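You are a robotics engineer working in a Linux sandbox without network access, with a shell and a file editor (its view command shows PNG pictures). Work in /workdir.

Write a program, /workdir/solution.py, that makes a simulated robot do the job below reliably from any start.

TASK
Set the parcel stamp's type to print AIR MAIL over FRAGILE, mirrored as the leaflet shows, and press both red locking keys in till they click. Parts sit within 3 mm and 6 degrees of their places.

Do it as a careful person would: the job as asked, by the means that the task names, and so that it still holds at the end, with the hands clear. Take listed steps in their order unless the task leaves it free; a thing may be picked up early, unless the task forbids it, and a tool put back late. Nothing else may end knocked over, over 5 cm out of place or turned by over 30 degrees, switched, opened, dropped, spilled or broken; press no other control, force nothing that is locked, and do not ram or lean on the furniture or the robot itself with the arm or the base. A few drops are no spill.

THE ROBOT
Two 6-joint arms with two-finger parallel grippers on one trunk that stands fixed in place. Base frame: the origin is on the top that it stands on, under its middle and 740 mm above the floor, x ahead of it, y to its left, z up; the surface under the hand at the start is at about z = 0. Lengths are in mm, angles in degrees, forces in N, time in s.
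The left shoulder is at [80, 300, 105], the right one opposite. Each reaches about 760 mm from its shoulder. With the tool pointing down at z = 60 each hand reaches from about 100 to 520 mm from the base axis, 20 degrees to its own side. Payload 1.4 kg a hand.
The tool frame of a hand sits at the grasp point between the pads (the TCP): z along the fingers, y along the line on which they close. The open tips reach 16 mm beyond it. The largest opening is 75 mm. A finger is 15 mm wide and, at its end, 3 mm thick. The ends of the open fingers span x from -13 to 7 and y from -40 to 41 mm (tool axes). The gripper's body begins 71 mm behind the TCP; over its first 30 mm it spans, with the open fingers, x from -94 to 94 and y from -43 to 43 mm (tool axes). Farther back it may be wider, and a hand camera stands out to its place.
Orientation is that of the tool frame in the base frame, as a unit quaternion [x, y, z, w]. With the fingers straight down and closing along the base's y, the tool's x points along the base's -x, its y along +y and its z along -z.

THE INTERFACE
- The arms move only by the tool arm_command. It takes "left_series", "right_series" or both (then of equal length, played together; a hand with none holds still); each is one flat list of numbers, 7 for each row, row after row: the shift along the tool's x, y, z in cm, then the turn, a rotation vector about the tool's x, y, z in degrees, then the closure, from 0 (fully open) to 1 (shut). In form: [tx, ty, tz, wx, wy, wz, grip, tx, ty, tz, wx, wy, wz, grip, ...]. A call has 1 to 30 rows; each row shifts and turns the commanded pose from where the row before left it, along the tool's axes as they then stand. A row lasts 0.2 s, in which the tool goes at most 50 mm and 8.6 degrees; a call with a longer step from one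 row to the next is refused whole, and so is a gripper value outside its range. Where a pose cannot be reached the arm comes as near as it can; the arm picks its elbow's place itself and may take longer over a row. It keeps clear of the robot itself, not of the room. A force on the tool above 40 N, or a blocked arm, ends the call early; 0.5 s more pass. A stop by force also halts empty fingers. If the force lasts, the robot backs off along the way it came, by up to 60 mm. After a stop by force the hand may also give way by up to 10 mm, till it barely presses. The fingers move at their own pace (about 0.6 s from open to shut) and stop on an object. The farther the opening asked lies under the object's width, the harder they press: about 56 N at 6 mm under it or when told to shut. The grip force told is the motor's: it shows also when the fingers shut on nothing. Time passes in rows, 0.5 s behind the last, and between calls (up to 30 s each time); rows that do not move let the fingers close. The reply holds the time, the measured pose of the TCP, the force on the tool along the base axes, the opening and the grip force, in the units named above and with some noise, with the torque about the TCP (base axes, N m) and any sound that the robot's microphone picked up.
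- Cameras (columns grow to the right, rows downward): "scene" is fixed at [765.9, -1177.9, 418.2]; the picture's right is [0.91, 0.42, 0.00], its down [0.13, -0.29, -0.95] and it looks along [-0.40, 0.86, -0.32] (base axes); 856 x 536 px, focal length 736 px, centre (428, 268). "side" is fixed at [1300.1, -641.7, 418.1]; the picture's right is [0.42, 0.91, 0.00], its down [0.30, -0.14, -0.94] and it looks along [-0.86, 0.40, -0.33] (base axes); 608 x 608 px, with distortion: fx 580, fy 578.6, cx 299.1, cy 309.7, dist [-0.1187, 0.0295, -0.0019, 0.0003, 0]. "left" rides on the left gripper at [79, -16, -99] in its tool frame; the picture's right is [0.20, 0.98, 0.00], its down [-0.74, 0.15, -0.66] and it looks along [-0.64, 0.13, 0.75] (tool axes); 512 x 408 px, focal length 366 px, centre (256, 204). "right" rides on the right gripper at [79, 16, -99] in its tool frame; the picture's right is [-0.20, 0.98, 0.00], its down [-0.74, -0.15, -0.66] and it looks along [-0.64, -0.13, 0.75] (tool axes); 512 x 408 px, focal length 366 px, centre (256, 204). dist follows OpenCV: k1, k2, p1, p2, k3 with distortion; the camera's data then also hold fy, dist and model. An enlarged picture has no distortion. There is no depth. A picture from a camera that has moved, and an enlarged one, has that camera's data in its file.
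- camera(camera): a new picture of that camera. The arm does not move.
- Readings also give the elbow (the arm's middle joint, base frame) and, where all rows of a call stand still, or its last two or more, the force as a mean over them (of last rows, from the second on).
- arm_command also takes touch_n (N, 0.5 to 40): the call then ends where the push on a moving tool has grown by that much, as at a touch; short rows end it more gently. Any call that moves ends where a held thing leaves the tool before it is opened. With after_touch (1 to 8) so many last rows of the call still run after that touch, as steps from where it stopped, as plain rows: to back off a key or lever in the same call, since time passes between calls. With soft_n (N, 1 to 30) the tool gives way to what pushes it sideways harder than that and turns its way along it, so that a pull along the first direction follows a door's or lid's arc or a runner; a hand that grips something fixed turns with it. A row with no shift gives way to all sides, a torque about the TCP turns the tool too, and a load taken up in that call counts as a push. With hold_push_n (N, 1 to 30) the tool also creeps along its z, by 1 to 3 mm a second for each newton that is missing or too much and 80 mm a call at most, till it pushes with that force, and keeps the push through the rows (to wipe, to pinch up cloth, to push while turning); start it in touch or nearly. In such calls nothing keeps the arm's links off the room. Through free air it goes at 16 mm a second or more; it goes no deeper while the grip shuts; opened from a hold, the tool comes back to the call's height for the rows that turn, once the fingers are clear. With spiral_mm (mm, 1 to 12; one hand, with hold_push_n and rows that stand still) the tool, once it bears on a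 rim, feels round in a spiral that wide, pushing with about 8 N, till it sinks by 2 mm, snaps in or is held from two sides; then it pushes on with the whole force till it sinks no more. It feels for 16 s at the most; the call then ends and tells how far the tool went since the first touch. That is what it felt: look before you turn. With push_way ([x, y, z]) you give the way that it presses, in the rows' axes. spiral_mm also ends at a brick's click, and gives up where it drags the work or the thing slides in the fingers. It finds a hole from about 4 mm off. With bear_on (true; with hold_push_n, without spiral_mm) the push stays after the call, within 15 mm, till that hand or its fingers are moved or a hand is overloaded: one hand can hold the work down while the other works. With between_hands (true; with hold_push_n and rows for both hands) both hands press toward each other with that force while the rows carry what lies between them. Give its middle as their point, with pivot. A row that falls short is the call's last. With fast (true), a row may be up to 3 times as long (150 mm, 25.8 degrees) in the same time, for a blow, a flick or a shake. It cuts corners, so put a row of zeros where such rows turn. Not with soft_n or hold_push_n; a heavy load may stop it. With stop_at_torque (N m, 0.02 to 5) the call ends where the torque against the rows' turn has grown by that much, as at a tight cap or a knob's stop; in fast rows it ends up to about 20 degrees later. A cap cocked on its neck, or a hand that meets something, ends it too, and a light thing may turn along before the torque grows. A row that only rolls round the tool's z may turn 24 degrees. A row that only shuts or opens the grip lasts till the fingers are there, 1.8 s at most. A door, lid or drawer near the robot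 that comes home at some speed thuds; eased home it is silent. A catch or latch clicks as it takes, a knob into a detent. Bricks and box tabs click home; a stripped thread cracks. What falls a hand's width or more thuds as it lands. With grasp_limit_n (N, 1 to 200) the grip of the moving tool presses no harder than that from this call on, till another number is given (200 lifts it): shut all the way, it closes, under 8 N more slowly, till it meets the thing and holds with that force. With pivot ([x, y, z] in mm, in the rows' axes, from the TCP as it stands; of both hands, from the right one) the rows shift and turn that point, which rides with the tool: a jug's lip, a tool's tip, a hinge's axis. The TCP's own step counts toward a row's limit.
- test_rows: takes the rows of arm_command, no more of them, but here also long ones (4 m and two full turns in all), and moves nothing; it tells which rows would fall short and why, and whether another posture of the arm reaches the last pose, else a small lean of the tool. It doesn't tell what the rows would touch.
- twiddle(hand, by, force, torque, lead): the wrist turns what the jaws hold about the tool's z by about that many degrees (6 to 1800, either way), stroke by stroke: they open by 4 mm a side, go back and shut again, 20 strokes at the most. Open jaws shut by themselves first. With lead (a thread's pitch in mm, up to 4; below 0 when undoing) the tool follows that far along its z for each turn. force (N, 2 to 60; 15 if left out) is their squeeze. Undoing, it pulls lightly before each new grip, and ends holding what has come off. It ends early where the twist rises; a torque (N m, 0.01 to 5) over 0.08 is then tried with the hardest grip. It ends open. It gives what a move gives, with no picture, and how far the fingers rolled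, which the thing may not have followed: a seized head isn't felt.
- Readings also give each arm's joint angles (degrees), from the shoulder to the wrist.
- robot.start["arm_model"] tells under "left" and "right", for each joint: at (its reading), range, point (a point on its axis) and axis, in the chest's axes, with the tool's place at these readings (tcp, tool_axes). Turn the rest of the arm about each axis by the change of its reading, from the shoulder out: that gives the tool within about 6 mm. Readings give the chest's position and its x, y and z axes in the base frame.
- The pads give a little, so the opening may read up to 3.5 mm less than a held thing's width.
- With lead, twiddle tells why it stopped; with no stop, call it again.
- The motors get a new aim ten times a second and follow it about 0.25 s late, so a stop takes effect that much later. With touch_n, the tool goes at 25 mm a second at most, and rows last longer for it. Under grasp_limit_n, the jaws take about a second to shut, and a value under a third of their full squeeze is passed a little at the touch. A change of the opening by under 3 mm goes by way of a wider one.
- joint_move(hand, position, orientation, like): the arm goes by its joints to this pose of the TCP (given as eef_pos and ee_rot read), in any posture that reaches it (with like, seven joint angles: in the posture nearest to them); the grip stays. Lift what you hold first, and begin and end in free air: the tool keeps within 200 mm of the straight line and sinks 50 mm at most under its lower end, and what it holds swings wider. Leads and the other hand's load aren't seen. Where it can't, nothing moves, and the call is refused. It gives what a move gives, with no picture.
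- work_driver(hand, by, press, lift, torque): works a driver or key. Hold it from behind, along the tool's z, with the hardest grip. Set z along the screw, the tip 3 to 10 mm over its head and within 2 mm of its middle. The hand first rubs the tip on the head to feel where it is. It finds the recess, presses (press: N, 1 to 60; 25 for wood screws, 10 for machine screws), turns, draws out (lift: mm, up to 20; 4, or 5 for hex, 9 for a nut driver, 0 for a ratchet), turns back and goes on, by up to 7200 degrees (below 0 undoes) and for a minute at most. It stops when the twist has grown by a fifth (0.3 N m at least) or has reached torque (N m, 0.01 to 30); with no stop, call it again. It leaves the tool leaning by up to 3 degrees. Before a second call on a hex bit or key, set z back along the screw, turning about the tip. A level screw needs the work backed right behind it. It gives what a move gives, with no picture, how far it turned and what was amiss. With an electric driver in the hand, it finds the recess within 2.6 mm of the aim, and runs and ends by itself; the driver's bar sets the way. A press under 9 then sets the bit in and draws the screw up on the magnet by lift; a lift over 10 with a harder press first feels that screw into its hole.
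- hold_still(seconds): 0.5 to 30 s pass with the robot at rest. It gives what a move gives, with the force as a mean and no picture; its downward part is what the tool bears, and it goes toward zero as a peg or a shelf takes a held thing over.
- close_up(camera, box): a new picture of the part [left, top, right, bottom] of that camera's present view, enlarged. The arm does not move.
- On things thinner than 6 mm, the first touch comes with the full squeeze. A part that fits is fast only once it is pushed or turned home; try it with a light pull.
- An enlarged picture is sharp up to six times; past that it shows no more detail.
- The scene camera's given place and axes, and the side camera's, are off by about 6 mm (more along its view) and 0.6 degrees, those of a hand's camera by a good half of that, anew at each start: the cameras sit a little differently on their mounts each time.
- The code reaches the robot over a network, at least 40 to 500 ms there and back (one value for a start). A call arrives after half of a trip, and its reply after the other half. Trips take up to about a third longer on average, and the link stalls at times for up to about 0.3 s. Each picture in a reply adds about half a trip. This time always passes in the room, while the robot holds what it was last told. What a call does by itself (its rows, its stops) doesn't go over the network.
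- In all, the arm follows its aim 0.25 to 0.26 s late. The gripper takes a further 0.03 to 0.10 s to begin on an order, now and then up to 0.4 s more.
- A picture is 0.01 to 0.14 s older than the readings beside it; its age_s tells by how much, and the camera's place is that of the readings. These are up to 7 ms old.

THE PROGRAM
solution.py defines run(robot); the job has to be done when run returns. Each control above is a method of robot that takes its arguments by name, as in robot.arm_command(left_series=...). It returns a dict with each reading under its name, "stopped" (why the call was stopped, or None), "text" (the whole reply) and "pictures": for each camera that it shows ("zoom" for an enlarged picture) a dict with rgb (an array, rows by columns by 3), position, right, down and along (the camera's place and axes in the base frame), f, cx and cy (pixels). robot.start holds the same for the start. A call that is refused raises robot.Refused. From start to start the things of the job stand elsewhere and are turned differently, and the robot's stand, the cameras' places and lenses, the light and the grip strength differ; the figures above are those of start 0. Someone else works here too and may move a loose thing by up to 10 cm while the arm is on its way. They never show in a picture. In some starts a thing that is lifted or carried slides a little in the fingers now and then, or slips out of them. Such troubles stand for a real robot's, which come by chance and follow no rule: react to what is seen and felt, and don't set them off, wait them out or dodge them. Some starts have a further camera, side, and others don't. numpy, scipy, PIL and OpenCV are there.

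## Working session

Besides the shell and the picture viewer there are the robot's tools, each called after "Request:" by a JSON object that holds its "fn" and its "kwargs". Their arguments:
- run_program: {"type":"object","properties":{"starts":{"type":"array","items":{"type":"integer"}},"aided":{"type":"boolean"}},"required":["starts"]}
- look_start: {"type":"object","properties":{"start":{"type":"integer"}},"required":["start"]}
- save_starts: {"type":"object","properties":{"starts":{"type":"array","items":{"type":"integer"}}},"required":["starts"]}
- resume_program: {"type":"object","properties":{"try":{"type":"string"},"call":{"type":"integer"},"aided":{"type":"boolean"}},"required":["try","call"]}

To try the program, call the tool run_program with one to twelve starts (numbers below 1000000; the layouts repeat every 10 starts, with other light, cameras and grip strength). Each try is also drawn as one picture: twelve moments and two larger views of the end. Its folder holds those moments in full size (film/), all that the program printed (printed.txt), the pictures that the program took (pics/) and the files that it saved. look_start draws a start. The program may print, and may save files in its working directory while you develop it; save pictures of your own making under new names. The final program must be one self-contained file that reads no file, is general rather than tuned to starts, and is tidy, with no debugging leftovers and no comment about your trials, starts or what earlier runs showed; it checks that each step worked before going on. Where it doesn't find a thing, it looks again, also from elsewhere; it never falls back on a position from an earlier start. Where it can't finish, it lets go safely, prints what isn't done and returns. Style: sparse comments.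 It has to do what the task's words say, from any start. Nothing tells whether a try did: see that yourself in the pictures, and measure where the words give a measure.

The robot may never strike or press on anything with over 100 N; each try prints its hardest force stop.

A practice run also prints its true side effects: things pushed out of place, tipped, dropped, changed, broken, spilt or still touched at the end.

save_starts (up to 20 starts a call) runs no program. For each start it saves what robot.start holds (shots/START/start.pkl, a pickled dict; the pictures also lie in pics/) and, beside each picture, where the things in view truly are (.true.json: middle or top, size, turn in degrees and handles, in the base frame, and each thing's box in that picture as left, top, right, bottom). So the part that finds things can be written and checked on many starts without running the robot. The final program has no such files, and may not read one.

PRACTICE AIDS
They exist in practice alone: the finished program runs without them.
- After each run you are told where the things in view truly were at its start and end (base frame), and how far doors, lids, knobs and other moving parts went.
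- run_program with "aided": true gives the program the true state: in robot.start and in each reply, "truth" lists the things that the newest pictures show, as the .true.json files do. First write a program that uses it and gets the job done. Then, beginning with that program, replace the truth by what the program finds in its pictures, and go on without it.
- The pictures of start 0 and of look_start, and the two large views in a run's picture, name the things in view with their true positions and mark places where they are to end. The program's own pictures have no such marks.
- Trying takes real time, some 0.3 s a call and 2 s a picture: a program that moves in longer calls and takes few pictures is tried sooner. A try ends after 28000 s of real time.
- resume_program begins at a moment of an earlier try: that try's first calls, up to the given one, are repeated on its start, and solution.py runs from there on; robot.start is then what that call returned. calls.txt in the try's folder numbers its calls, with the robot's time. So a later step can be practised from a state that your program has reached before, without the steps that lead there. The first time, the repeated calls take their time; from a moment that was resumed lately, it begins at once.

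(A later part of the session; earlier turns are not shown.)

```bash
sed -n 1,560p /workdir/solution.py
```

```text
"""Sets a parcel stamp's type to AIR MAIL over FRAGILE and locks both rows, with the right arm."""
import contextlib
import copy
import itertools
import math
import re

import cv2
import numpy as np
from scipy.ndimage import maximum_filter1d
from scipy.optimize import differential_evolution, least_squares
from scipy.spatial.transform import Rotation

norm = np.linalg.norm
UP = np.array([0., 0, 1])


# ---------------------------------------------------------------- geometry

def rot(vector):
    return cv2.Rodrigues(np.radians(np.asarray(vector, float)))[0]


def rotvec(R):
    return np.degrees(Rotation.from_matrix(R[:3, :3]).as_rotvec())


def rx(a):
    c, s = math.cos(math.radians(a)), math.sin(math.radians(a))
    return np.array([[1, 0, 0], [0, c, -s], [0, s, c]])


def ry(a):
    c, s = math.cos(math.radians(a)), math.sin(math.radians(a))
    return np.array([[c, 0, s], [0, 1, 0], [-s, 0, c]])


def rz(a):
    c, s = math.cos(math.radians(a)), math.sin(math.radians(a))
    return np.array([[c, -s, 0], [s, c, 0], [0, 0, 1]])


def pose(R=np.eye(3), p=(0, 0, 0)):
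    T = np.eye(4)
    T[:3, :3], T[:3, 3] = R, p
    return T


def shift(x=0, y=0, z=0):
    return pose(p=(x, y, z))


def inv(T):
    return pose(T[:3, :3].T, -T[:3, :3].T @ T[:3, 3])


def apply(T, points):
    return np.asarray(points, float) @ T[:3, :3].T + T[:3, 3]


def gap(A, B):
    """Distance and angle between two poses."""
    return norm(A[:3, 3] - B[:3, 3]), norm(rotvec(A[:3, :3].T @ B[:3, :3]))


def heading(v):
    return math.degrees(math.atan2(v[1], v[0]))


def wrap(angle, period=360):
    return (angle + period / 2) % period - period / 2


def corners(lo, hi):
    return np.array(list(itertools.product(*zip(lo, hi))), float)


# ---------------------------------------------------------------- the right arm's build

BASE = np.array([60., -300, 105])
LOW = np.array([-148., -88, 26, -88, 2, -118])  # the elbow is straight at 13.8, and unsteady near that
HIGH = np.array([173., 118, 175, 88, 178, 118])
DOWN = np.diag([-1., 1, -1])
UPPER_ARM, FOREARM, WRIST_DROP = 264, np.array([245., 0, 60]), 74
WRIST_TO_TCP = np.array([44, 0, 166.3])
FULL_OPENING = 75
PARKED = np.array([0., -25, 65, 84, 90, 0])


def chain(q):
    """The tool's pose, and a point on each joint's axis with that axis."""
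    yaw = rz(q[0])
    shoulder = BASE + 20 * yaw[:, 0]
    elbow = shoulder + yaw @ ry(q[1])[:, 2] * UPPER_ARM
    knuckle = elbow + yaw @ ry(q[1] + q[2] - 90) @ FOREARM
    pitch = yaw @ ry(q[1] + q[2] + q[3] - 180)
    wrist = knuckle - WRIST_DROP * pitch[:, 2]
    R = pitch @ rx(90 - q[4]) @ rz(-q[5]) @ DOWN
    points = np.array([BASE, shoulder, elbow, knuckle, wrist, wrist])
    axes = np.array([yaw[:, 2], yaw[:, 1], yaw[:, 1], yaw[:, 1], -pitch[:, 0], R[:, 2]])
    return pose(R, wrist + R @ WRIST_TO_TCP), points, axes


def fk(q):
    return chain(q)[0]


def ik(T):
    """Joint angles for a pose; one out of reach gives angles out of range."""
    wrist = T[:3, 3] - T[:3, :3] @ WRIST_TO_TCP - BASE
    q0 = heading(wrist)
    R = rz(-q0) @ T[:3, :3] @ DOWN
    pitch = math.atan2(R[0, 2], R[2, 2])
    r = math.hypot(*wrist[:2]) - 20 + WRIST_DROP * math.sin(pitch)
    z = wrist[2] + WRIST_DROP * math.cos(pitch)

    def angle(a, b, opposite):
        return math.degrees(math.acos(min(1, max(-1, (a * a + b * b - opposite ** 2) / (2 * a * b)))))

    span, forearm = math.hypot(r, z), math.hypot(*FOREARM)
    q1 = heading((z, r)) - angle(UPPER_ARM, span, forearm)
    q2 = 180 - angle(UPPER_ARM, forearm, span) + heading(FOREARM[::2])
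    lean = math.degrees(math.asin(min(1, max(-1, R[1, 2]))))
    return np.array([q0, q1, q2, math.degrees(pitch) + 180 - q1 - q2, 90 + lean, -heading((R[1, 1], R[1, 0]))])


def polar(azimuth, radius, height, tilt=0, roll=0):
    """A tool pose about the arm's base; a positive tilt points the fingers outward."""
    turn = rz(azimuth)
    return pose(turn @ ry(-tilt) @ DOWN @ rz(roll), turn[:, 0] * radius + (*BASE[:2], height))


def finger_hulls(opening):
    tip = [(7, 0, 16), (7, 3, 16), (-4, 0, 16), (-4, 3, 16), (7, 0, -15), (7, 9, -15), (-33, 0, -15), (-33, 4, -15)]
    root = [(7, 0, -15), (7, 9, -15), (-33, 0, -15), (7, 0, -60), (7, 24, -45), (7, 27, -60),
            (-52, 0, -35), (-52, 12, -35), (-94, 0, -51), (-94, 25, -60)]
    return [(np.array(hull) + (0, opening / 2, 0)) * (1, side, 1) for hull in (tip, root) for side in (-1, 1)]


# ---------------------------------------------------------------- pictures and edge fitting

def camera_pose(picture):
    return pose(np.column_stack([picture[k] for k in ("right", "down", "along")]), picture["position"])


def sample(image, uv):
    flat = uv.reshape(-1, 2).astype(np.float32)
    grid = np.vstack([flat, np.zeros((1024 - len(flat) % 1024, 2), np.float32)]).reshape(-1, 1024, 2)
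    values = cv2.remap(image, grid, None, cv2.INTER_LINEAR).reshape(-1, *image.shape[2:])
    return values[:len(flat)].reshape(uv.shape[:-1] + image.shape[2:])


class View:
    """A picture of the hand's camera; T is the camera's pose and `free` marks what nothing known hides."""

    def __init__(self, picture, opening):
        self.f, self.c = picture["f"], np.array([picture["cx"], picture["cy"]]) - .5
        self.told = self.T = camera_pose(picture)
        self.opening = opening
        self.log = np.log(cv2.GaussianBlur(picture["rgb"].astype(np.float32), (0, 0), .8) + 10)
        self.free = np.ones(self.log.shape[:2], np.uint8)
        self.screen = None  # boxes that may stand before what is fitted

    @property
    def eye(self):
        return self.T[:3, 3]

    def project(self, points):
        d = (points - self.eye) @ self.T[:3, :3]
        return self.c + self.f * d[..., :2] / np.maximum(d[..., 2:], 1)

    def on_level(self, uv, z):
        uv = (np.asarray(uv, float) - self.c) / self.f
        ray = np.concatenate([uv, np.ones_like(uv[..., :1])], -1) @ self.T[:3, :3].T
        return self.eye + ray * (z - self.eye[2]) / np.minimum(ray[..., 2:], -1e-3)

    def scale(self, point):
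        """Pixels per mm at a point."""
        return self.f / max(1, (point - self.eye) @ self.T[:3, 2])

    def outline(self, points, grow=0):
        """The mask of the convex hull of some points, grown by so many pixels."""
        mask = np.zeros_like(self.free)
        depth = (points - self.eye) @ self.T[:3, 2] - 10
        ahead, behind = points[depth > 0], points[depth <= 0]
        if len(ahead):
            share = (depth[depth > 0, None] / (depth[depth > 0, None] - depth[depth <= 0]))[..., None]
            cut = (ahead[:, None] + share * (behind - ahead[:, None])).reshape(-1, 3)
            hull = cv2.convexHull(self.project(np.vstack([ahead, cut])).round().astype(np.int32))
            cv2.fillPoly(mask, [hull], 1)
            if grow >= 1:
                cv2.polylines(mask, [hull], True, 1, int(2 * grow))
        return mask

    def hide(self, points, grow=0):
        self.free = self.free & (1 - self.outline(points, grow))

    def sees(self, points):
        return sample(self.free.astype(np.float32), self.project(points)) > .99

    def tint(self, white):
        """Redness, yellowness and brightness of each pixel, against the table's."""
        r, g, b = np.moveaxis(self.log - white, -1, 0)
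        return r - g, g - b, g


def dots(edges, step):
    """Points along edges (start, end, way to the darker side if known), with their directions and dark sides."""
    span = edges[:, 1] - edges[:, 0]
    counts = np.maximum(1, np.round(norm(span, axis=1) / step)).astype(int)
    index = np.repeat(np.arange(len(edges)), counts)
    share = np.concatenate([(np.arange(n) + .5) / n for n in counts])
    along = span / norm(span, axis=1, keepdims=True)
    return edges[index, 0] + share[:, None] * span[index], along[index], edges[index, 2]


def edge_normals(view, points, along, dark):
    uv = view.project(points)
    tangent = view.project(points + along) - uv
    normal = tangent[..., ::-1] * (1, -1) / (norm(tangent, axis=-1, keepdims=True) + 1e-9)
    return uv, normal, np.sign(((view.project(points + dark) - uv) * normal).sum(-1))


class EdgeMap:
    """How well a picture supports edges of given directions, within `slack` pixels."""

    def __init__(self, view, channel, slack, faint=.025):
        self.view = view
        gx, gy = (cv2.GaussianBlur(cv2.Sobel(channel, cv2.CV_32F, i, 1 - i) / 8, (0, 0), .7) for i in (1, 0))
        size = np.sqrt(gx ** 2 + gy ** 2 + faint ** 2)
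        gx, gy = gx / size * view.free, gy / size * view.free
        kernel = np.ones((int(slack) | 1,) * 2, np.uint8)
        maps = [np.maximum(math.cos(a) * gx + math.sin(a) * gy, 0) ** 8 for a in np.arange(24) * math.pi / 12]
        self.maps = np.array([cv2.GaussianBlur(cv2.dilate(m, kernel), (0, 0), slack / 2) for m in maps])

    def support(self, points, along, dark):
        uv, normal, sign = edge_normals(self.view, points, along, dark)
        way = np.round(np.arctan2(normal[..., 1], normal[..., 0]) * 12 / math.pi).astype(int) % 24
        last = np.array(self.view.free.shape[::-1]) - 1
        x, y = np.moveaxis(np.clip(uv.round(), 0, last).astype(int), -1, 0)
        seen = (self.view.free[y, x] > 0) & (x > 0) & (y > 0) & (x < last[0]) & (y < last[1])
        strength = np.maximum(self.maps[way, y, x] * (sign <= 0), self.maps[(way + 12) % 24, y, x] * (sign >= 0))
        return strength * seen, seen


def find_edges(view, points, along, dark, reach, colour=None):
    """For each model point: the nearest good edge across it, its normal, its weight, and whether it is in sight.

    With a colour map, an edge that has a dark side is one where that colour ends, whatever the brightness does."""
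    uv, normal, sign = edge_normals(view, points, along, dark)
    steps = np.arange(-math.ceil(reach) - 1, math.ceil(reach) + 1.1, .5)
    tangent = normal[:, ::-1] * (-1, 1)
    strip = (uv[:, None, None] + steps[:, None, None] * normal[:, None, None]
             + np.linspace(-3, 3, 5)[:, None] * tangent[:, None, None])
    profile = sample(view.log, strip).mean(2)
    seen = sample(view.free.astype(np.float32), strip).min(2) > .99
    change = profile[:, 2:] - profile[:, :-2]
    rise = change.sum(2)
    if colour is not None:
        rise = np.gradient(sample(colour, strip).mean(2), axis=1)[:, 1:-1] + .01 * sign[:, None]
        change[sign != 0] = 2.5 * (change - change.mean(2, keepdims=True))[sign != 0]
    size = norm(change, axis=2) * (seen[:, 2:] & seen[:, :-2])
    left, mid, right, steps = size[:, :-2], size[:, 1:-1], size[:, 2:], steps[2:-2]
    peak = (mid >= left) & (mid > right) & (left * right > 0) & (rise[:, 1:-1] * sign[:, None] <= 0)
    best = (peak * mid / (mid + .1) * np.exp(-(steps / reach) ** 2)).argmax(1)
    left, mid, right, peak = (a[np.arange(len(best)), best] for a in (left, mid, right, peak))
    offset = steps[best] + peak * .25 * (right - left) / np.maximum(2 * mid - left - right, 1e-6)
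    seen = seen[:, seen.shape[1] // 2]
    if view.screen:
        seen = seen & ~view.screen.screens(view.eye, points)
    return uv + offset[:, None] * normal, normal, seen * peak * mid ** 2 / (mid ** 2 + .035 ** 2), seen


class Fit:
    """Moves a model's pose T until its edges lie on a picture's. `doubt` is how far T may be off (mm, degrees)."""

    def __init__(self, view, T, model, reaches, step, doubt, axes=np.eye(3), near=1., colour=None):
        self.view, prior = view, T
        frame = np.kron(np.eye(2), axes)
        stiffness = frame @ np.diag(1 / np.square(doubt)) @ frame.T
        for reach in reaches:
            local, along, dark = dots(model(apply(inv(T), view.eye)), step)
            found, normal, weight, seen = find_edges(
                view, apply(T, local), along @ T[:3, :3].T, dark @ T[:3, :3].T, reach, colour)
            for _ in range(3):
                points = apply(T, local)
                uv = view.project(points)
                miss = ((found - uv) * normal).sum(1)
                slope = np.stack([((view.project(points + e) - uv) * normal).sum(1) for e in np.eye(3) / 100], 1) * 100
                J = np.hstack([slope, np.radians(np.cross(points - T[:3, 3], slope))])
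                trust = weight / (near ** 2 * (1 + (miss / (.3 * reach + .2)) ** 2) ** 2)
                self.information = J.T @ (J * trust[:, None])
                move = np.linalg.solve(self.information + stiffness, J.T @ (trust * miss) + stiffness @ twist(T, prior))
                T = pose(rot(move[3:]) @ T[:3, :3], T[:3, 3] + move[:3])
        self.T, self.along, self.seen = T, along, seen
        self.hits = weight * (abs(miss) < near)

    def quality(self, which=True):
        return (self.hits * which).sum() / max(1, (self.seen & which).sum())


def twist(A, B):
    return np.r_[B[:3, 3] - A[:3, 3], rotvec(B[:3, :3] @ A[:3, :3].T)]


def table_colour(views):
    """The commonest colour that is not wood."""
    pixels = np.vstack([view.log[view.free > 0][::23] for view in views])
    redness = pixels[:, 0] - pixels[:, 2]
    return np.median(pixels[redness < np.percentile(redness, 20) + .25], 0)


# ---------------------------------------------------------------- the stamp and the leaflet

# The stamp's frame lies in the middle of its top: x along the rows, y toward the long row.
STAMP_TOP, STAMP_HALF = 76, (85.3, 40)
CHANNEL_DEPTH, CHANNEL_WIDTH = 8, 20.8
CHAMFERS = (2, 1.2)  # of the middle rail and the outer ones
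CHANNELS = ((20, 72.6), (-20, 64.4))  # middle line, half length
STAMP_BOXES = (((-85.5, -40, -20), (85.5, 40, 0)), ((-99, -53, -STAMP_TOP), (99, 53, -10)))
LEAFLET_HALF, LEAFLET_HEIGHT, LEAFLET_LEAN = 210, 300, 60
UNKNOWN = (0, 0, 0)


def stamp_edges(eye):
    (length, width), edges = STAMP_HALF, []
    for s in (-1, 1):
        edges += [((-length, s * width, 0), (length, s * width, 0), UNKNOWN),
                  ((s * length, -width, 0), (s * length, width, 0), UNKNOWN)]
        for middle, half in CHANNELS:
            y = middle + s * CHANNEL_WIDTH / 2
            for a, b, inward in np.array([((-half, y, 0), (half, y, 0), (0, -s, 0)),
                                          ((s * half, middle - 9, 0), (s * half, middle + 9, 0), (-s, 0, 0))]):
                edges.append((a, b, inward))
                if (eye - a) @ inward > .25 * eye[2]:
                    trim, floor = 3 * (b - a) / norm(b - a), (0, 0, -CHANNEL_DEPTH)
                    edges.append((a + trim + floor, b - trim + floor, -inward))
    return np.array(edges, float)


def rail_edges(eye):
    """The stamp as it shows from close by, where the chamfers of its rails stand out."""
    (length, width), edges = STAMP_HALF, []
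    walls = [(middle + s * CHANNEL_WIDTH / 2, -s, half) for middle, half in CHANNELS for s in (-1, 1)]
    for y, way, half in walls + [(s * width, s, length) for s in (-1, 1)]:
        chamfer = CHAMFERS[abs(y) > 20]
        lines = [(y - way * chamfer, 0, way)]
        if (eye[1] - y) * way > -.6 * eye[2]:
            lines.append((y, -chamfer, way * ((eye[1] - y) * way > 0 and half < length)))
        edges += [((-half, y, z), (half, y, z), (0, dark, 0)) for y, z, dark in lines]
    ends = stamp_edges(eye)
    return np.vstack([edges, ends[ends[:, 0, 0] == ends[:, 1, 0]]])


def fit_rails(view, T, parts):
    """The best close fit near a pose of the stamp and the parts set in it."""
    px = view.scale(view.on_level(np.array(view.free.shape[::-1]) / 2, STAMP_TOP))
    plates = [(*apply(part.T, [(x, side * 10.1, 10.9) for x in (-7, 7)]), (0, side, 0))
              for part in parts if part.kind in STROKES for side in (-1, 1)]
    points, along, dark = dots(np.vstack([rail_edges(apply(inv(T), view.eye))] + [[plate] for plate in plates]), 2.5)
    edges = np.stack([points - along, points + along, dark], 1)
    if parts:
        boxes = Boxes([(part.T, -part.size / 2 - (2, .5, 0), part.size / 2 + (2, .5, 0)) for part in parts])
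        edges = edges[~boxes.screens(apply(inv(T), view.eye), points)]
    fits = [Fit(view, T @ shift(0, y, z), lambda eye: edges, [max(2, px * mm) for mm in (1.5, 1, .7, .5)], 2.5,
                (1.2, 2, 1, .2, .2, .6), T[:3, :3], max(1, .35 * px))
            for y, z in itertools.product((0, -1.6, 1.6, -3.2, 3.2), (0, -2.5, 2.5))]
    return max(fits, key=lambda fit: fit.hits.sum() * (1 - norm(apply(inv(T), fit.T[:3, 3])[::2]) ** 2 / 400))


def stamp_merit(fit):
    across = abs(fit.along[:, 1]) > .5
    return ((fit.hits - .4 * fit.seen) * (1 + 2 * across)).sum()


def fully_seen(fit):
    across = abs(fit.along[:, 1]) > .5
    return fit.quality() > .65 and fit.quality(across) > .7 and fit.seen.mean() > .6 and fit.seen[across].mean() > .5


def wood_patch(view, white):
    """Pixels of the largest dark brown patch."""
    red, yellow, _ = view.tint(white)
    wood = ((red > .2) & (red < .9) & (yellow > 0) & (yellow < red)).astype(np.uint8) & view.free
    count, labels, stats, _ = cv2.connectedComponentsWithStats(cv2.morphologyEx(wood, cv2.MORPH_OPEN, np.ones((5, 5))))
    if count < 2:
        return np.zeros((0, 2), int)
    return np.argwhere(labels == 1 + stats[1:, cv2.CC_STAT_AREA].argmax())[:, ::-1]


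def grain_heading(view, patch):
    """The heading of the edges in a patch on the stamp's top, modulo 90 degrees."""
    gx, gy = (cv2.Sobel(view.log[..., 1], cv2.CV_32F, i, 1 - i)[patch[:, 1], patch[:, 0]] for i in (1, 0))
    size = np.hypot(gx, gy) + 1e-6
    way = view.on_level(patch + np.c_[-gy, gx] / size[:, None], STAMP_TOP) - view.on_level(patch, STAMP_TOP)
    return np.degrees(np.angle(np.minimum(size, .5) ** 2 @ np.exp(4j * np.arctan2(way[:, 1], way[:, 0])))) / 4


def search_stamp(view, guesses, span):
    """The best fit of the empty stamp within `span` mm of some guessed poses."""
    support, tries = EdgeMap(view, view.log.sum(2) * .6, 5).support, []
    grid = np.array(list(itertools.product(np.arange(-span, span + 1, 3.5), np.arange(-span, span + 1, 3.), [0])))
    for T in guesses:
        points, along, dark = (a @ T[:3, :3].T for a in dots(stamp_edges(apply(inv(T), view.eye)), 14))
        for farther in (.93, .965, 1, 1.035, 1.07):
            places = view.eye + (apply(T, grid) - view.eye) * farther
            strength, seen = support(places[:, None] + points, along, dark)
            score = (strength - .3 * seen).sum(1)
            tries.append((score.max(), pose(T[:3, :3], places[score.argmax()])))
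    tries.sort(key=lambda t: -t[0])
    fits = [Fit(view, T, stamp_edges, (8, 6, 4, 3, 2, 2), 4, [30] * 3 + [10] * 3) for _, T in tries[:2 + len(guesses)]]
    return max(fits, key=stamp_merit)


def leaflet_corners():
    """In the frame at the middle of its lower edge, x along that edge and y away from the reader."""
    up = rx(LEAFLET_LEAN)[:, 1] * LEAFLET_HEIGHT
    return np.array([(s * LEAFLET_HALF, 0, 2) + h * up for s, h in ((-1, 0), (1, 0), (1, 1), (-1, 1))])


def search_leaflet(views, stamp):
    """The leaflet's pose and the share of its outline that the pictures confirm."""
    a, b, c, d = leaflet_corners()
    outline = np.array([(a, b, (0, -1, 0)), (b, c, (1, 0, 0)), (c, d, UNKNOWN), (d, a, (-1, 0, 0))], float)
    maps = [EdgeMap(view, view.log[..., 0], 5, .02) for view in views]

    def rate(poses, edges):
        poses = np.array(poses)
        turned = [np.einsum("hij,nj->hni", poses[:, :3, :3], part) for part in dots(edges, 20)]
        turned[0] += poses[:, None, :3, 3]
        strength, seen = np.sum([m.support(*turned) for m in maps], 0).sum(2)
        return strength - .25 * seen, strength / np.maximum(seen, 30)

    ground = stamp @ shift(z=-STAMP_TOP)
    lines = [ground @ pose(rz(turn)) @ shift(y=depth)
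             for turn in np.arange(-36, 37, 1.5) for depth in range(80, 420, 4)]
    score, _ = rate(lines, outline[:1])
    poses = [lines[i] @ shift(x) for i in np.argsort(-score)[:25] for x in range(-320, 321, 4)]
    score, _ = rate(poses, outline)
    poses = [poses[score.argmax()] @ pose(rz(turn), (x, y, 0))
             for turn in (-1, -.5, 0, .5, 1) for x in range(-6, 7, 2) for y in range(-4, 5, 2)]
    score, share = rate(poses, outline)
    return poses[score.argmax()], share[score.argmax()]


# ---------------------------------------------------------------- from the arm's readings to its true pose

def finger_tips(views):
    """Pixels of the two fingertips, from many pictures in which only the fingers stay dark; None if unclear."""
    lightest = np.exp(np.percentile([view.log[..., 0] for view in views], 85, axis=0))
    dark = lightest < .6 * np.median(lightest[300:340, 100:150]) + .4 * np.median(lightest[:90])
    labels = cv2.connectedComponents(dark.astype(np.uint8))[1]
    tips = []
    for (left, right), root in (((110, 210), (320, 130)), ((320, 410), (300, 450))):
        rows, columns = np.nonzero(labels[:, left:right] == labels[root])
        if not dark[root] or not 100 < rows.min() < 210:
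            return None
        top = rows <= rows.min() + 4
        tips.append((left + columns[top].mean(), rows[top].mean()))
    return np.array(tips)


class Calibration:
    """The joints' offsets, the camera's seat on the hand, and the stamp's place."""

    SPREAD = np.array([3] * 5 + [.35] * 3 + [2.5] * 3)

    def __init__(self, told_mount):
        self.told_mount = told_mount
        self.adopt(np.zeros(len(self.SPREAD)))

    def adopt(self, x):
        self.x, self.offsets = x, np.r_[0, x[:5]]
        self.mount = self.told_mount @ pose(rot(x[5:8]), x[8:11])

    def true(self, told):
        return fk(ik(told) + self.offsets)

    def camera(self, view):
        return self.true(view.told @ inv(self.told_mount)) @ self.mount

    def solve(self, fits, tips=None):
        """Adjusts itself to fits of the stamp from many postures; gives the stamp's pose and each fit's misfit."""
        floor = np.diag(np.square([.5] * 3 + [.15] * 3))
        weights = [np.linalg.inv(np.linalg.cholesky(np.linalg.inv(fit.information) / 4 + floor)) for fit in fits]
        angles = [ik(fit.view.told @ inv(self.told_mount)) for fit in fits]
        view = fits[0].view

        def stamp_of(x):
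            return pose(rz(x[-1]), (x[-3], x[-2], STAMP_TOP))

        def misfits(x):
            self.adopt(x[:-3])
            misses = [weight @ twist(fit.T, fit.view.T @ inv(fk(q + self.offsets) @ self.mount) @ stamp_of(x))
                      for fit, weight, q in zip(fits, weights, angles)]
            if tips is not None:
                points = [(5.2, .8 + side * (view.opening / 2 + 2), 15.3) for side in (-1, 1)]
                misses.append((view.project(apply(view.T @ inv(self.mount), points)) - tips).ravel() / .7)
            return np.concatenate(misses + [x[:-3] / self.SPREAD])

        first = self.camera(view) @ inv(view.T) @ fits[0].T
        start = np.r_[self.x, first[:2, 3], heading(first[:, 0])]
        x = least_squares(misfits, start, loss="soft_l1", f_scale=2, max_nfev=30, ftol=1e-4).x
        return stamp_of(x), norm(misfits(x)[:6 * len(fits)].reshape(-1, 6), axis=1)


# ---------------------------------------------------------------- type blocks and keys

# A part's frame lies in the middle of its body: x along the row, y toward its letter's head, z out of its face.
KEY, BLANK = "key", "blank"
TYPE_SIZE, KEY_SIZE, LETTER_RISE = np.array([16., 20, 21]), np.array([14., 20, 20]), 2
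ANY_TILT, NO_TILT = (8, 8, 5, 8, 8, 8), (8, 8, 5, .6, .6, 8)
HALO = .1  # a part's colour seems to reach this far beyond it
BEVEL, PLATE = [(-.3, 0), (0, -.3)], [(0, -.3), (-.35, .35)]  # profiles of edges
TYPE_FOOT, KEY_FOOT = [(-1, 0), (0, -1.5)], [(-1.4, 0), (0, -2.3)]
SPINE, BOWL = [(1, -1), (1, 1)], [(1, 1), (-.2, 1), (-.8, .78), (-1, .45), (-.8, .13), (-.2, -.05), (1, -.05)]
STROKES = {  # mirrored, as on the type; T, Y and P are spares
    "A": [[(-1.04, -1), (0, 1), (1.04, -1)], [(-.7, -.38), (.7, -.38)]],
    "E": [[(-.92, 1), (.92, 1), (.92, -1), (-.92, -1)], [(.92, 0), (-.5, 0)]],
    "F": [[(-.92, 1), (.92, 1), (.92, -1)], [(.92, 0), (-.5, 0)]],
    "G": [[(-.9, .52), (-.55, .87), (0, 1), (.55, .87), (.93, .45), (1.04, 0), (.93, -.45), (.55, -.87), (0, -1),
           (-.55, -.87), (-.95, -.5), (-.95, -.12), (-.1, -.12)]],
    "I": [[(0, -1), (0, 1)]],
    "L": [[(-.92, -1), (.92, -1), (.92, 1)]],
    "M": [[(1.16, -1), (1.16, 1), (0, -.4), (-1.16, 1), (-1.16, -1)]],
    "P": [SPINE, BOWL],
    "R": [SPINE, BOWL, [(0, -.05), (-1, -1)]],
    "T": [[(0, -1), (0, 1)], [(-1.1, 1), (1.1, 1)]],
    "Y": [[(0, -1), (0, 0)], [(-1.05, 1), (0, 0), (1.05, 1)]]}
LETTER_HALF, STROKE_WIDTH = np.array([4.5, 6.6]), 2


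def size_of(kind):
    return KEY_SIZE if kind == KEY else TYPE_SIZE


def face_corners(size, axis, side):
    return np.roll([(side, -1, -1), (side, 1, -1), (side, 1, 1), (side, -1, 1)], axis, 1) * size / 2


def facing_sides(size, eye, least=0.):
    return [(axis, side) for axis in range(3) for side in (-1, 1)
            if side * eye[axis] - size[axis] / 2 > least * norm(eye)]


def foot_of(size):
    return KEY_FOOT if size is KEY_SIZE else TYPE_FOOT


def cuboid_edges(size, lettered):
    profiles = {(2, -1): foot_of(size), (2, 1): PLATE if lettered else BEVEL}

    def edges(eye):
        wide, found = facing_sides(size, eye, .08 if size is KEY_SIZE else 0), []  # a key's gloss hides grazed faces
        for first, second in itertools.combinations(itertools.product(range(3), (-1, 1)), 2):
            (a, s), (b, t), shown = first, second, [first in wide, second in wide]
            if a == b or not any(shown):
                continue
            across = np.eye(3)[[a, b]] * [[s], [t]]
            corner = across.sum(0) * (size / 2 + HALO)
```

```bash
sed -n 561,1120p /workdir/solution.py
```

```text
            sight = across @ (eye - corner) / norm(across @ (eye - corner))
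            profile = np.array(profiles.get(second, BEVEL))
            outward = sight[::-1] * np.where(shown, -1, 1)
            offset, bare = profile[(profile @ outward).argmax()], across[1 - shown.index(True)]
            if lettered and second == (2, 1) and shown[1]:
                if sight[0] < -.55:
                    continue  # the letter stands out over this edge
                offset, bare = ((-.3, 0), across[1]) if sight[0] > .15 else (offset, UNKNOWN)
            elif all(shown):
                if abs(sight).min() < .2 or second == (2, -1):
                    continue
                offset, bare = profile.mean(0), UNKNOWN
            along = np.eye(3)[3 - a - b] * (size / 2 - 1.5)
            found.append((corner + offset @ across - along, corner + offset @ across + along, bare))
        return np.array(found, float)
    return edges


def part_colours(view, white, sheen=False, shaded=False):
    """How much each pixel looks like a block's bare side, and like a key. Gloss and the stamp's shade tint them."""
    red, yellow, _ = view.tint(white)
    reddest = np.minimum(yellow + .02, .5 * yellow + .17) if shaded else .6 * yellow + .08
    tan = np.clip((yellow - .07) / .08, 0, 1) * np.clip((reddest - red) / .06, 0, 1)
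    key = np.clip((red - abs(yellow) - .3) / .15, 0, 1)
    if sheen:
        rim = cv2.blur(key, (int(view.f / 9),) * 2) > .03
        key = np.maximum(key, rim * np.clip((red - abs(yellow) - .12) / .08, 0, 1))
    return tan, key


def turned_faces(faces, turn):
    return {(int(abs(turn[axis]).argmax()), int(side * turn[axis].sum())) for axis, side in faces}


class Part:
    """A block or key. `kind` is None for a block that has shown no letter; `bare` holds the faces seen without one."""

    def __init__(self, kind, T):
        self.kind, self.T, self.bare = kind, T, set()
        self.setbacks = self.looks = 0

    @property
    def size(self):
        return size_of(self.kind)

    @property
    def place(self):
        return self.T[:3, 3]

    @property
    def bottom(self):
        return self.place[2] - abs(self.T[2, :3]) @ self.size / 2

    @property
    def yaw(self):
        """The heading of its level edges, modulo 90 degrees."""
        return heading(self.T[:, abs(self.T[2, :3]).argmin()])

    def at(self, T):
        return Part(self.kind, T)

    def box(self):
        return self.T, -self.size / 2, self.size / 2 + (0, 0, 0 if self.kind in (KEY, BLANK) else LETTER_RISE)

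    def corners(self):
        return apply(self.T, corners(*self.box()[1:]))

    def frames(self):
        """The poses in which the part is just the same."""
        return [self.T @ pose(rz(turn)) for turn in ((0, 180) if self.kind in (KEY, BLANK, "I") else (0,))]

    def unseen_faces(self):
        """The normals of the faces that may still bear a letter, the most upward first."""
        faces = [side * self.T[:3, axis] for axis in (1, 2) for side in (-1, 1) if (axis, side) not in self.bare]
        return np.array(sorted(faces, key=lambda normal: -normal[2])).reshape(-1, 3)

    def face_toward(self, way):
        """Takes that side for its face which looks most nearly this way."""
        turn = max((rx(roll).round() for roll in (0, 90, 180, 270)), key=lambda R: way @ self.T[:3, :3] @ R[:, 2])
        self.T, self.bare = self.T @ pose(turn), turned_faces(self.bare, turn)

    def adopt(self, reading):
        """Takes over a new reading, and keeps what is known of hidden faces if it lies as before."""
        turn = (reading.T[:3, :3].T @ self.T[:3, :3]).round()
        same = abs(turn[0, 0]) == 1 and norm(turn @ turn.T - np.eye(3)) < .1
        shown = turned_faces(reading.bare, turn)
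        if reading.kind in (None, KEY) and same and (self.kind in (None, BLANK, KEY) or (2, 1) not in shown):
            self.T, self.bare = reading.T @ pose(turn), self.bare | shown
        else:
            self.kind, self.T, self.bare = reading.kind, reading.T, reading.bare


def paint(canvas, uv, value):
    cv2.fillConvexPoly(canvas, (uv * 16).round().astype(np.int32), value, shift=4)


def colour_pattern(uv_of, shape, size, eye, lettered):
    """Weights that reward a part's colour on its bare faces and count it against the letter's face and the rim."""
    pattern = np.zeros(shape, np.float32)
    paint(pattern, cv2.convexHull(uv_of(corners(-size / 2 - 1.5, size / 2 + 1.5)).astype(np.float32))[:, 0], -.5)
    for face in facing_sides(size, eye):
        paint(pattern, uv_of(face_corners(size, *face)), -1 if lettered and face == (2, 1) else 2)
    return pattern


def resting_turns(is_key, leaning):
    """The ways in which a part may lie: its turn, whether a letter shows, and the headings to try."""
    if leaning:
        rests = [(turn(a), False) for turn in (rx, ry, lambda a: ry(90) @ rz(a)) for a in (20, 45, 70)]
        if not is_key:
            rests += [(turn(a), True) for turn in (rx, ry) for a in (20, 45, 70, 110)]
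            rests += [(ry(90) @ rz(a), True) for a in (20, 45, 70, 110, 135, 160)]
        return [(rest, lettered, np.arange(0, 360, 15)) for rest, lettered in rests]
    rests = [(np.eye(3), False, 180), (ry(90), False, 90 if is_key else 180)]
    if not is_key:
        rests += [(rx(90), False, 180), (np.eye(3), True, 180), (ry(90), True, 360), (rx(90), True, 360)]
    return [(rest, lettered, np.arange(0, period, 7.5)) for rest, lettered, period in rests]


def rough_poses(view, colour, seed, level, is_key, reach, leaning=False):
    """Poses (with whether a letter shows) of a part resting at some level near a point, by its colour alone."""
    size, fine, half = size_of(KEY if is_key else None), 1.7, 36
    middle = view.project(seed)
    seed = view.on_level(middle, level + 10)
    ratio, span = view.scale(seed) / fine, half + int(reach * fine)
    grid = middle + np.moveaxis(np.mgrid[-span:span + 1, -span:span + 1][::-1], 0, -1) * ratio
    patch = .5 + sample(cv2.GaussianBlur((colour - .5) * view.free, (0, 0), ratio / 2), grid)
    found = []
    for rest, lettered, turns in resting_turns(is_key, leaning):
        tries = []
        for turn in turns:
            T = pose(rz(turn) @ rest, seed)
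            eye = apply(inv(T), view.eye)
            if lettered and (2, 1) not in facing_sides(size, eye):
                continue
            pattern = colour_pattern(lambda points: half + (view.project(apply(T, points)) - middle) / ratio,
                                     (2 * half + 1,) * 2, size, eye, lettered)
            scores = cv2.matchTemplate(patch, pattern, cv2.TM_CCORR) - float((pattern == 2).sum())
            _, score, _, at = cv2.minMaxLoc(scores)
            T[:3, 3] = view.on_level(middle + (np.array(at) + half - span) * ratio, level + abs(rest[2]) @ size / 2)
            tries.append((score, turn, T))
        tries.sort(key=lambda t: -t[0])
        others = [t for t in tries if abs(wrap(t[1] - tries[0][1], turns[1] * len(turns))) > 25]
        found += [(score, T, lettered) for score, _, T in tries[:1] + others[:1]]
    found.sort(key=lambda f: -f[0])
    return [(T, lettered) for score, T, lettered in found[:14] if score > max(0, .7 * found[0][0] - 30)]


def colour_match(view, colour, T, size, lettered):
    pattern = colour_pattern(lambda points: view.project(apply(T, points)), colour.shape, size,
                             apply(inv(T), view.eye), lettered) * view.free
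    bare = (pattern == 2).sum()
    return ((pattern * colour).sum() - bare) / (bare + 15 * view.scale(T[:3, 3]) ** 2)


def spill(view, colour, T, size):
    """How much of a part's colour lies in a ring around it."""
    points, px = apply(T, corners(-size / 2, size / 2)), view.scale(T[:3, 3])
    ring = (view.outline(points, 6 * px) - view.outline(points, 2 * px)) * view.free
    return (colour * ring).sum() / max(1, ring.sum())


def face_picture(view, T):
    """The brightness of a block's face at the letter's height, four pixels to the mm, x to the right and y up."""
    y, x = np.mgrid[9.5:-9.6:-.25, -7.5:7.6:.25]
    z = np.full_like(x, (TYPE_SIZE[2] + LETTER_RISE) / 2)
    return sample(view.log[..., 1], view.project(apply(T, np.dstack([x, y, z]))))


def fit_cuboid(view, colour, T, size, lettered, doubt=NO_TILT, axes=np.eye(3)):
    px = view.scale(T[:3, 3])
    return Fit(view, T, cuboid_edges(size, lettered), [max(2.5, px * mm) for mm in (2.5, 1.6, 1.1, .8, .7)], 1.2,
               doubt, axes, max(1, .3 * px), cv2.GaussianBlur(colour, (0, 0), 1.5))


def read_letter(view, T):
    """The letter on a block's face and the block's pose with y toward the letter's head; None if unclear."""
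    face = np.exp(face_picture(view, T))
    eye = apply(inv(T), view.eye) - (0, 0, TYPE_SIZE[2] / 2)
    sweep = np.clip(eye[:2] / max(eye[2], 1), -3, 3) * LETTER_RISE / 2
    readings = []
    for letter, strokes in STROKES.items():
        for way in (1,) if letter == "I" else (1, -1):
            drawn = np.ones((71, 55), np.float32)
            for stroke, along in itertools.product(strokes, np.linspace(-1, 1, 5)):
                uv = (way * np.array(stroke) * LETTER_HALF + along * sweep) * (4, -4) + (27, 35)
                cv2.polylines(drawn, [(uv * 16).round().astype(np.int32)], False, 0, int(4 * STROKE_WIDTH), shift=4)
            match = cv2.matchTemplate(face, cv2.GaussianBlur(drawn, (0, 0), 1.2), cv2.TM_CCOEFF_NORMED).max()
            readings.append((match, letter, way))
    (best, letter, way), (second, _, _) = sorted(readings)[:-3:-1]
    ink, ground = np.percentile(face[8:-8, 8:-8], (8, 92))
    in_sight = view.sees(apply(T, face_corners(TYPE_SIZE * (.7, .8, 1), 2, 1))).all() and eye[2] > .35 * norm(eye)
    if in_sight and best > .78 and best - second > .05 and ink < .6 * ground:
        return letter, T @ pose(rz(90 - 90 * way))
    return None


def track_letter(view, colour, block):
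    """The best fit of a lettered block that lies much as it did. This needs none of its sides in sight."""
    fits = [fit_cuboid(view, colour, shift(x, y) @ block.T, TYPE_SIZE, True)
            for x, y in itertools.product(range(-10, 11, 5), repeat=2)]
    return max(fits, key=lambda fit: fit.quality() + max(0, colour_match(view, colour, fit.T, TYPE_SIZE, True))).T


def read_part(view, white, seed, level, is_key, expected, leaning=False):
    """The part that best explains a close-up near a point, or None. It takes less to confirm an expected one."""
    colour, size = part_colours(view, white, level < 30)[is_key], size_of(KEY if is_key else None)
    best, found = (.9 if expected else 1.15) + .2 * leaning, None
    reach = 12 if expected else 16
    poses = [(*rough, False) for rough in rough_poses(view, colour, seed, level, is_key, reach, leaning)]
    if expected and expected.kind in STROKES and not leaning:
        poses.append((track_letter(view, colour, expected), True, True))
    for T, lettered, tracked in poses:
        fit = fit_cuboid(view, colour, T, size, lettered, ANY_TILT if leaning else NO_TILT)
        if leaning:
            fit = fit_cuboid(view, colour, fit.T, size, lettered, ANY_TILT)
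        elif fit.quality() < .8 and level > 3:  # it may rest on a rib or a rail
            tilted = fit_cuboid(view, colour, T, size, lettered, ANY_TILT)
            fit = tilted if tilted.quality() > max(.75, fit.quality() + .15) else fit
        letter = read_letter(view, fit.T) if lettered else None
        match = colour_match(view, colour, fit.T, size, lettered)
        score = fit.quality() + (max(0, match) + .15 if tracked else match) + (.25 if letter else -.1 * lettered)
        if score > best and fit.seen.mean() > .6 and (letter or fit.quality() - spill(view, colour, fit.T, size) > .55):
            best, found = score, Part(*letter or (KEY if is_key else None, fit.T))
            for face in facing_sides(size, apply(inv(found.T), view.eye), .25):
                points = apply(found.T, face_corners(size - 4 * (1 - np.eye(3)[face[0]]), *face))
                points = np.vstack([points, (points + points.mean(0)) / 2, points.mean(0)])
                if (sample(colour * view.free, view.project(points)) > .5).mean() > .8:
                    found.bare.add(face)
    return found


def chamfer_signs(view, T, size):
    """Up to 1 for each strip of the foot's chamfer that shows both its edges, down to -1 for each that should."""
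    (inset, _), (_, rise) = np.abs(foot_of(size))
    eye, signs = apply(inv(T), view.eye), 0
    t, s = np.mgrid[-.9:1.91:.1, -5.5:5.6:.25][..., None]
    for axis, side in itertools.product((0, 1), (-1, 1)):
        out, along = side * np.eye(3)[axis], np.eye(3)[1 - axis]
        start, across = out * size / 2 + UP * (rise - size / 2), -inset * out - rise * UP
        width = (rise * out - inset * UP) @ (eye - start) / norm(eye - start) * view.scale(T[:3, 3])
        points = apply(T, start + t * across + s * along)
        free = view.sees(points).all(0)
        if width > 3.5 and free.mean() > .3:
            profile = sample(view.log, view.project(points))[:, free].mean(1)
            slope = norm(profile[2:] - profile[:-2], axis=1) / (.2 * width)
            peaks = maximum_filter1d(slope * (slope == maximum_filter1d(slope, 7)), 5)
            signs += np.clip((np.minimum(peaks[4:13], peaks[14:23]).max() - .016) / .008, -1, 1)
    return signs


def find_foot(view, white, part):
    """The pose of a key or a blank, rolled so that its chamfered foot lies where the picture shows it."""
    colour, px = part_colours(view, white, part.bottom < 30)[part.kind == KEY], view.scale(part.place)

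    def merit(T):
        fit = Fit(view, T, cuboid_edges(part.size, False), [max(2.5, px * mm) for mm in (2, 1.4, 1, .7, .5)], 1.2,
                  (4, 4, 4, 1, 1, 3), near=max(.7, .15 * px), colour=cv2.GaussianBlur(colour, (0, 0), 1.5))
        return fit.quality() + .085 * chamfer_signs(view, fit.T, part.size) + .03 * (T is part.T) + .03 * (T[2, 2] > .5)

    best = max([part.T] + [part.T @ pose(rx(roll)) for roll in (90, 180, 270)], key=merit)
    return fit_cuboid(view, colour, best, part.size, False).T


def fit_held(view, white, part):
    """The pose of a part between the fingers, in the tool's frame, and how well that explains the picture."""
    colour, lettered, best = part_colours(view, white)[part.kind == KEY], part.kind in STROKES, (0, part.T)
    axes = view.hand[:3, :3] @ ry(heading(-view.hand[2, 2::-2]))  # z the way in which it may have slid
    clear = copy.copy(view)
    clear.free = np.ones_like(view.free)
    clear.screen = Boxes([(view.hand @ shift(y=side * (view.opening / 2 + 5)), (-33, -5.3, -60), (7.3, 5.3, 17))
                          for side in (-1, 1)])
    for slide, pitch in sorted(itertools.product((0, -4, 4, -8, 8), (0, -16, 16)), key=np.count_nonzero):
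        T = shift(*slide * axes[:, 2]) @ view.hand @ pose(ry(pitch) @ part.T[:3, :3], part.place * (1, 0, 1))
        fit = fit_cuboid(clear, colour, T, part.size, lettered, (.8, .5, 5, .3, 2, .3), axes)
        score = fit.quality() + colour_match(view, colour, fit.T, part.size, lettered)
        if score > best[0] + .1:
            best = score, inv(view.hand) @ fit.T
        if score > 1.65:
            break
    return best[::-1]


# ---------------------------------------------------------------- keeping clear of things

def finger_back(z):
    """Where a finger's slanted back, and its pad's end, lie along the tool's x."""
    return np.interp(z, (-51, -46, -35, 12, 16), (-94, -70, -52, -7.8, -7.6))


def hand_balls(opening):
    """Balls (x, y, z, radius) in the tool's frame that stand for the hand."""
    balls = []
    for z in (16, 12, 8, 4, 0, -5, -10, -16, -23, -30, -37, -44, -51):
        back = finger_back(z)
        thick = np.interp(z, (-45, -15, 0, 16), (25, 10, 6, 3))
        for x in np.linspace(back, 7, 4 if z > -10 else 6):
            balls += [(x, side * (opening / 2 + out), z, 0) for side in (-1, 1) for out in (0, thick)]
    wide = max(43, opening / 2 + 28)
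    balls += [(x, y, -72, 12) for x in np.linspace(-85, -2, 6) for y in np.linspace(9 - wide, wide - 9, 6)]
    balls += [(-44, 0, z, 31) for z in (-100, -125)] + [(86, 17, -109, 19)]
    balls += [(x, x / 5, -112, 9) for x in (0, 15, 30, 45, 60)]
    return np.array(balls, float)


def arm_balls(points, axes):
    elbow, knuckle, wrist = points[2:5]
    balls = [(*(elbow + t * (knuckle - elbow)), 48) for t in np.linspace(0, 1, 7)]
    return np.array(balls + [(*(wrist - d * axes[4]), 38) for d in (-10, 20, 50)])


class Boxes:
    """Things in the way, each as (pose, low corner, high corner)."""

    def __init__(self, boxes, floor=0.):
        self.boxes, self.floor = boxes, floor
        frames = np.array([inv(T @ pose(p=np.add(lo, hi) / 2)) for T, lo, hi in boxes])
        self.turns, self.shifts = frames[:, :3, :3].transpose(0, 2, 1), frames[:, None, :3, 3]
        self.halves = np.array([np.subtract(hi, lo) / 2 for _, lo, hi in boxes])[:, None]

    def distance(self, points):
        beyond = abs(points @ self.turns + self.shifts) - self.halves
        return (norm(np.maximum(beyond, 0), axis=2) + np.minimum(beyond.max(2), 0)).min(0)

    def screens(self, eye, points):
        """Which of the points are hidden from the eye."""
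        start = eye[None] @ self.turns + self.shifts
        way = points @ self.turns + self.shifts - start + 1e-9
        a, b = (-self.halves - start) / way, (self.halves - start) / way
        enter, leave = np.minimum(a, b).max(2), np.maximum(a, b).min(2)
        return ((enter < leave) & (enter < 1) & (leave > 0)).any(0)

    def clearance(self, q, balls):
        """The room left at these joint angles, in mm; the bulky parts must keep 4 mm more than the fingertips."""
        T, points, axes = chain(q)
        hand = np.c_[apply(T, balls[:, :3]), balls[:, 3] + np.interp(balls[:, 2], (-50, -10), (4, 0))]
        every = np.vstack([hand, arm_balls(points, axes)])
        upper_arm = points[1] + np.outer(np.linspace(0, 1, 9), points[2] - points[1])
        own = (norm(hand[:, None, :3] - upper_arm, axis=2).min(1) - hand[:, 3]).min() - 35
        return min(own, (np.minimum(self.distance(every[:, :3]), every[:, 2] - self.floor) - every[:, 3]).min())


def robot_boxes():
    boxes = [(shift(), (-51, -51, 0), (51, 51, 55)), (pose(ry(-13)), (-32, -32, 0), (32, 32, 480)),
             (shift(60, 300), (-150, -55, 60), (70, 55, 640)), (shift(60, 300), (0, -75, 320), (260, 75, 640))]
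    for side in (-300, 300):
        boxes += [(shift(60, side), (-36, -100, 0), (36, 100, 6)), (shift(60, side), (-38, -38, 0), (38, 38, 75))]
    return boxes


def leaflet_boxes(T, half=LEAFLET_HALF):
    return [(T @ pose(rx(LEAFLET_LEAN)), (-half, -2, -8), (half, LEAFLET_HEIGHT + 5, 3)),
            (T, (-.75 * half, 65, 0), (.75 * half, 200, 110))]


def joint_steps(a, b, mm=40, degrees=7.5):
    """Joint angles from a to b, so close together that the tool can go from each to the next in one row."""
    count = max(1, math.ceil(abs(b - a).max() / degrees))
    while True:
        steps = np.linspace(a, b, count + 1)
        poses = [fk(q) for q in steps]
        worst = (np.array([gap(A, B) for A, B in zip(poses, poses[1:])]) / (mm, degrees)).max()
        if worst <= 1:
            return list(steps[1:])
        count = math.ceil(count * worst)


def line_steps(A, B, mm=40, degrees=7.5):
    """Poses from A to B, one to a row. An elbow that is nearly straight must go slowly, or the arm swings."""
    (distance, angle), elbow = gap(A, B), (ik(A)[2], ik(B)[2])
    rows = distance / mm, angle / degrees, abs(elbow[0] - elbow[1]) / max(.7, (min(elbow) - 24) / 6)
    move, count = twist(A, B), max(1, math.ceil(max(rows) - 1e-6))
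    return [pose(rot(move[3:] * t) @ A[:3, :3], A[:3, 3] + move[:3] * t) for t in np.arange(1, count + 1) / count]


# ---------------------------------------------------------------- moving and looking

class Setback(Exception):
    """A step went wrong; the job may go on after a new look."""


def closure_for(opening):
    return min(1, max(0, 1 - opening / FULL_OPENING))


def series(path, closure):
    steps = [inv(A) @ B for A, B in zip(path, path[1:])]
    return [float(x) for step in steps for x in (*(step[:3, 3] / 10), *rotvec(step), closure)]


class Arm:
    """The right arm. All poses are true ones, as far as the calibration knows."""

    def __init__(self, robot):
        self.robot, self.clicks, self.pops, self.latched = robot, 0, 0, False
        self.note(robot.start)
        self.calibration = Calibration(inv(self.told) @ camera_pose(robot.start["pictures"]["right"]))
        self.aim, self.closure, self.open_view = self.told, 0., None

    def note(self, reply):
        self.told = pose(Rotation.from_quat(reply["right_ee_rot"]).as_matrix(), reply["right_eef_pos"])
        self.opening, self.force = reply["right_opening"], np.array(reply["right_wrist_force"])
        for sound in re.findall("snap|click|pop", "".join(re.findall("heard.*", reply.get("text", "")))):
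            self.latched = sound != "pop"  # a key that is pushed aside springs out again
            self.clicks += self.latched
            self.pops += not self.latched

    @property
    def T(self):
        return self.calibration.true(self.told)

    @property
    def goal(self):
        return self.calibration.true(self.aim)

    def slack(self, T):
        """Degrees left to the nearest joint limit at a pose."""
        q = ik(T)
        told = q - self.calibration.offsets
        return min((told - LOW).min(), (HIGH - told).min(), q[2] - LOW[2])

    def aims(self, poses):
        return [fk(ik(T) - self.calibration.offsets) for T in poses]

    def allows(self, poses, opening):
        """Whether the robot would go through these poses; it keeps a wide berth from its own body."""
        path = [self.aim] + self.aims(poses[::-math.ceil(len(poses) / 30)][::-1])
        return "fall short" not in self.robot.test_rows(right_series=series(path, closure_for(opening)))["text"]

    def play(self, poses, **options):
        """Runs through the poses, one to a row; gives the reason if the robot stopped early."""
        aims = self.aims(poses)
        aims = [step for A, B in zip([self.aim] + aims, aims) for step in line_steps(A, B, 49, 8.5)]
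        for first in range(0, len(aims), 30):
            path = [self.aim] + aims[first:first + 30]
            reply = self.robot.arm_command(right_series=series(path, self.closure), **options)
            self.note(reply)
            stopped = reply["stopped"] or ("out of reach" if "out of reach" in reply["text"] else None)
            self.aim = self.told if stopped else path[-1]
            if stopped:
                return stopped
        return None

    def line(self, T, mm=40, **options):
        return self.play(line_steps(self.goal, T, mm) + [T], **options)

    def nudge(self, T, **options):
        """Moves by what is missing to a pose, which makes up for the joints' friction and sag."""
        return self.line(T @ inv(self.T) @ self.goal, **options)

    def settle(self, T, within=.5, tries=3, mm=40):
        """Nudges till the pose is reached, or till something holds the hand back."""
        before = math.inf
        for _ in range(tries):
            miss = max(gap(self.T, T))
            if miss < within or miss > max(2.5, .8 * before) or self.nudge(T, mm=mm):
                break
            before = miss

    def wait(self, seconds):
        self.note(self.robot.hold_still(seconds=seconds))

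    def steady(self):
        """Waits while the arm may still swing; a stretched one does so for long."""
        if ik(self.T)[2] < 55:
            self.wait(2)

    def set_jaws(self, opening):
        """The opening for the rows to come."""
        self.closure = closure_for(opening)

    def jaws(self, opening):
        self.set_jaws(opening)
        self.play([self.goal] * 2)

    def park_left(self):
        """Folds the left arm up over its base, before it turns: a wall may stand close by."""
        start = self.robot.start
        q = ik(pose(Rotation.from_quat(start["left_ee_rot"]).as_matrix(), np.add(start["left_eef_pos"], (0, -600, 0))))
        folded = np.r_[q[0], PARKED[1:]]
        steps = [q] + joint_steps(q, folded) + joint_steps(folded, PARKED)
        self.robot.arm_command(left_series=series([fk(step) for step in steps], 0))

    def look(self, box=None):
        reply = self.robot.camera(camera="right") if box is None else self.robot.close_up(camera="right", box=box)
        view = self.locate(View(reply["pictures"]["right" if box is None else "zoom"], self.opening))
        if box is None and self.opening > 70:
            self.open_view = view
        return view

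    def locate(self, view):
        view.T = self.calibration.camera(view)
        view.hand = view.T @ inv(self.calibration.mount)
        view.free = np.ones_like(view.free)
        margin = view.f / 366 * (3 if self.calibration.x.any() else 14)
        for hull in finger_hulls(view.opening) + [corners((-94, -43, -84), (7, 43, -64))]:
            view.hide(apply(view.hand, hull), margin)
        return view

    def imagine(self, T):
        """The frame of the wide picture that the open hand would take at a pose."""
        view = copy.copy(self.open_view)
        view.T = T @ self.calibration.mount
        return view

    def zoom(self, point, span):
        """An enlarged picture, `span` mm high, around a point."""
        view = self.imagine(self.T)
        size = np.array(view.free.shape[::-1])
        half = size * min(.5, max(1 / 12, span * view.scale(point) / size[1] / 2))
        middle = np.clip(view.project(point) + .5, half, size - half)
        return self.look([float(x) for x in np.clip(np.r_[middle - half, middle + half], 0, np.tile(size, 2))])


# ---------------------------------------------------------------- what stands where

GAZE = np.array([-.39, -.08, .917])  # a line of sight, in the tool's axes, that passes well clear of the fingers
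TRAY_TOP, CELL = 9, 12
STAMP_RIM = [(x, y, 12 - STAMP_TOP) for x in np.linspace(-107, 107, 11) for y in np.linspace(-61, 61, 7)
             if abs(x) == 107 or abs(y) == 61]  # places right against the cradle


class Scene:
    """Finds the stamp, the leaflet and the loose parts, and takes the arm safely among them."""

    def __init__(self, arm):
        self.arm = arm
        self.stamp = self.white = self.held = self.focus = None
        self.leaflet, self.parts, self.trays = [], [], []
        self.stamp_in_doubt = False
        self.rows = [[] for _ in CHANNELS]  # the parts that are set, in the stamp's frame
        self.rng = np.random.default_rng(0)
        self.cells = np.moveaxis(np.mgrid[0:860:CELL, -1090:490:CELL, 0:1], 0, -1)[:, :, 0].astype(float)
        self.green = np.zeros(self.cells.shape[:2])
        self.spots = self.cells[::2, ::2].reshape(-1, 3) + (0, 0, 12)
        self.spots = self.spots[norm(self.spots - BASE, axis=1) < 790]
        self.unseen = np.ones(len(self.spots), bool)

    def fixtures(self):
        stamp = [] if self.stamp is None else [(self.stamp, *box) for box in STAMP_BOXES]
        return robot_boxes() + stamp + self.leaflet + [part.box() for part in self.set_parts()]

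    def set_parts(self):
        return [part.at(self.stamp @ part.T) for row in self.rows for part in row]

    def obstacles(self, but=None, near=True):
        """All but one part; near that one, the table is taken to be as high as it seems under it."""
        floor = np.clip(but.bottom - self.level_at(but.place), -6, 6) if but and near else 0
        trays = [(shift(z=floor) @ T, lo, hi) for T, lo, hi in self.trays]
        return Boxes(self.fixtures() + trays + [part.box() for part in self.parts if part is not but], floor)

    def route(self, goal, opening, beyond=()):
        """Poses that lead to a pose through free air, or None. The robot must also allow those beyond it."""
        boxes, balls = self.obstacles(), hand_balls(max(self.arm.opening, opening))
        if self.held is not None:
            balls = np.vstack([balls, (*self.held.T[:3, 3], 17)])
        ends = ik(self.arm.goal), ik(goal)

        def room(q):
            return np.array([boxes.clearance(q, balls), (apply(fk(q), balls[:, :3])[:, 2] - balls[:, 3]).min() - 20])
```

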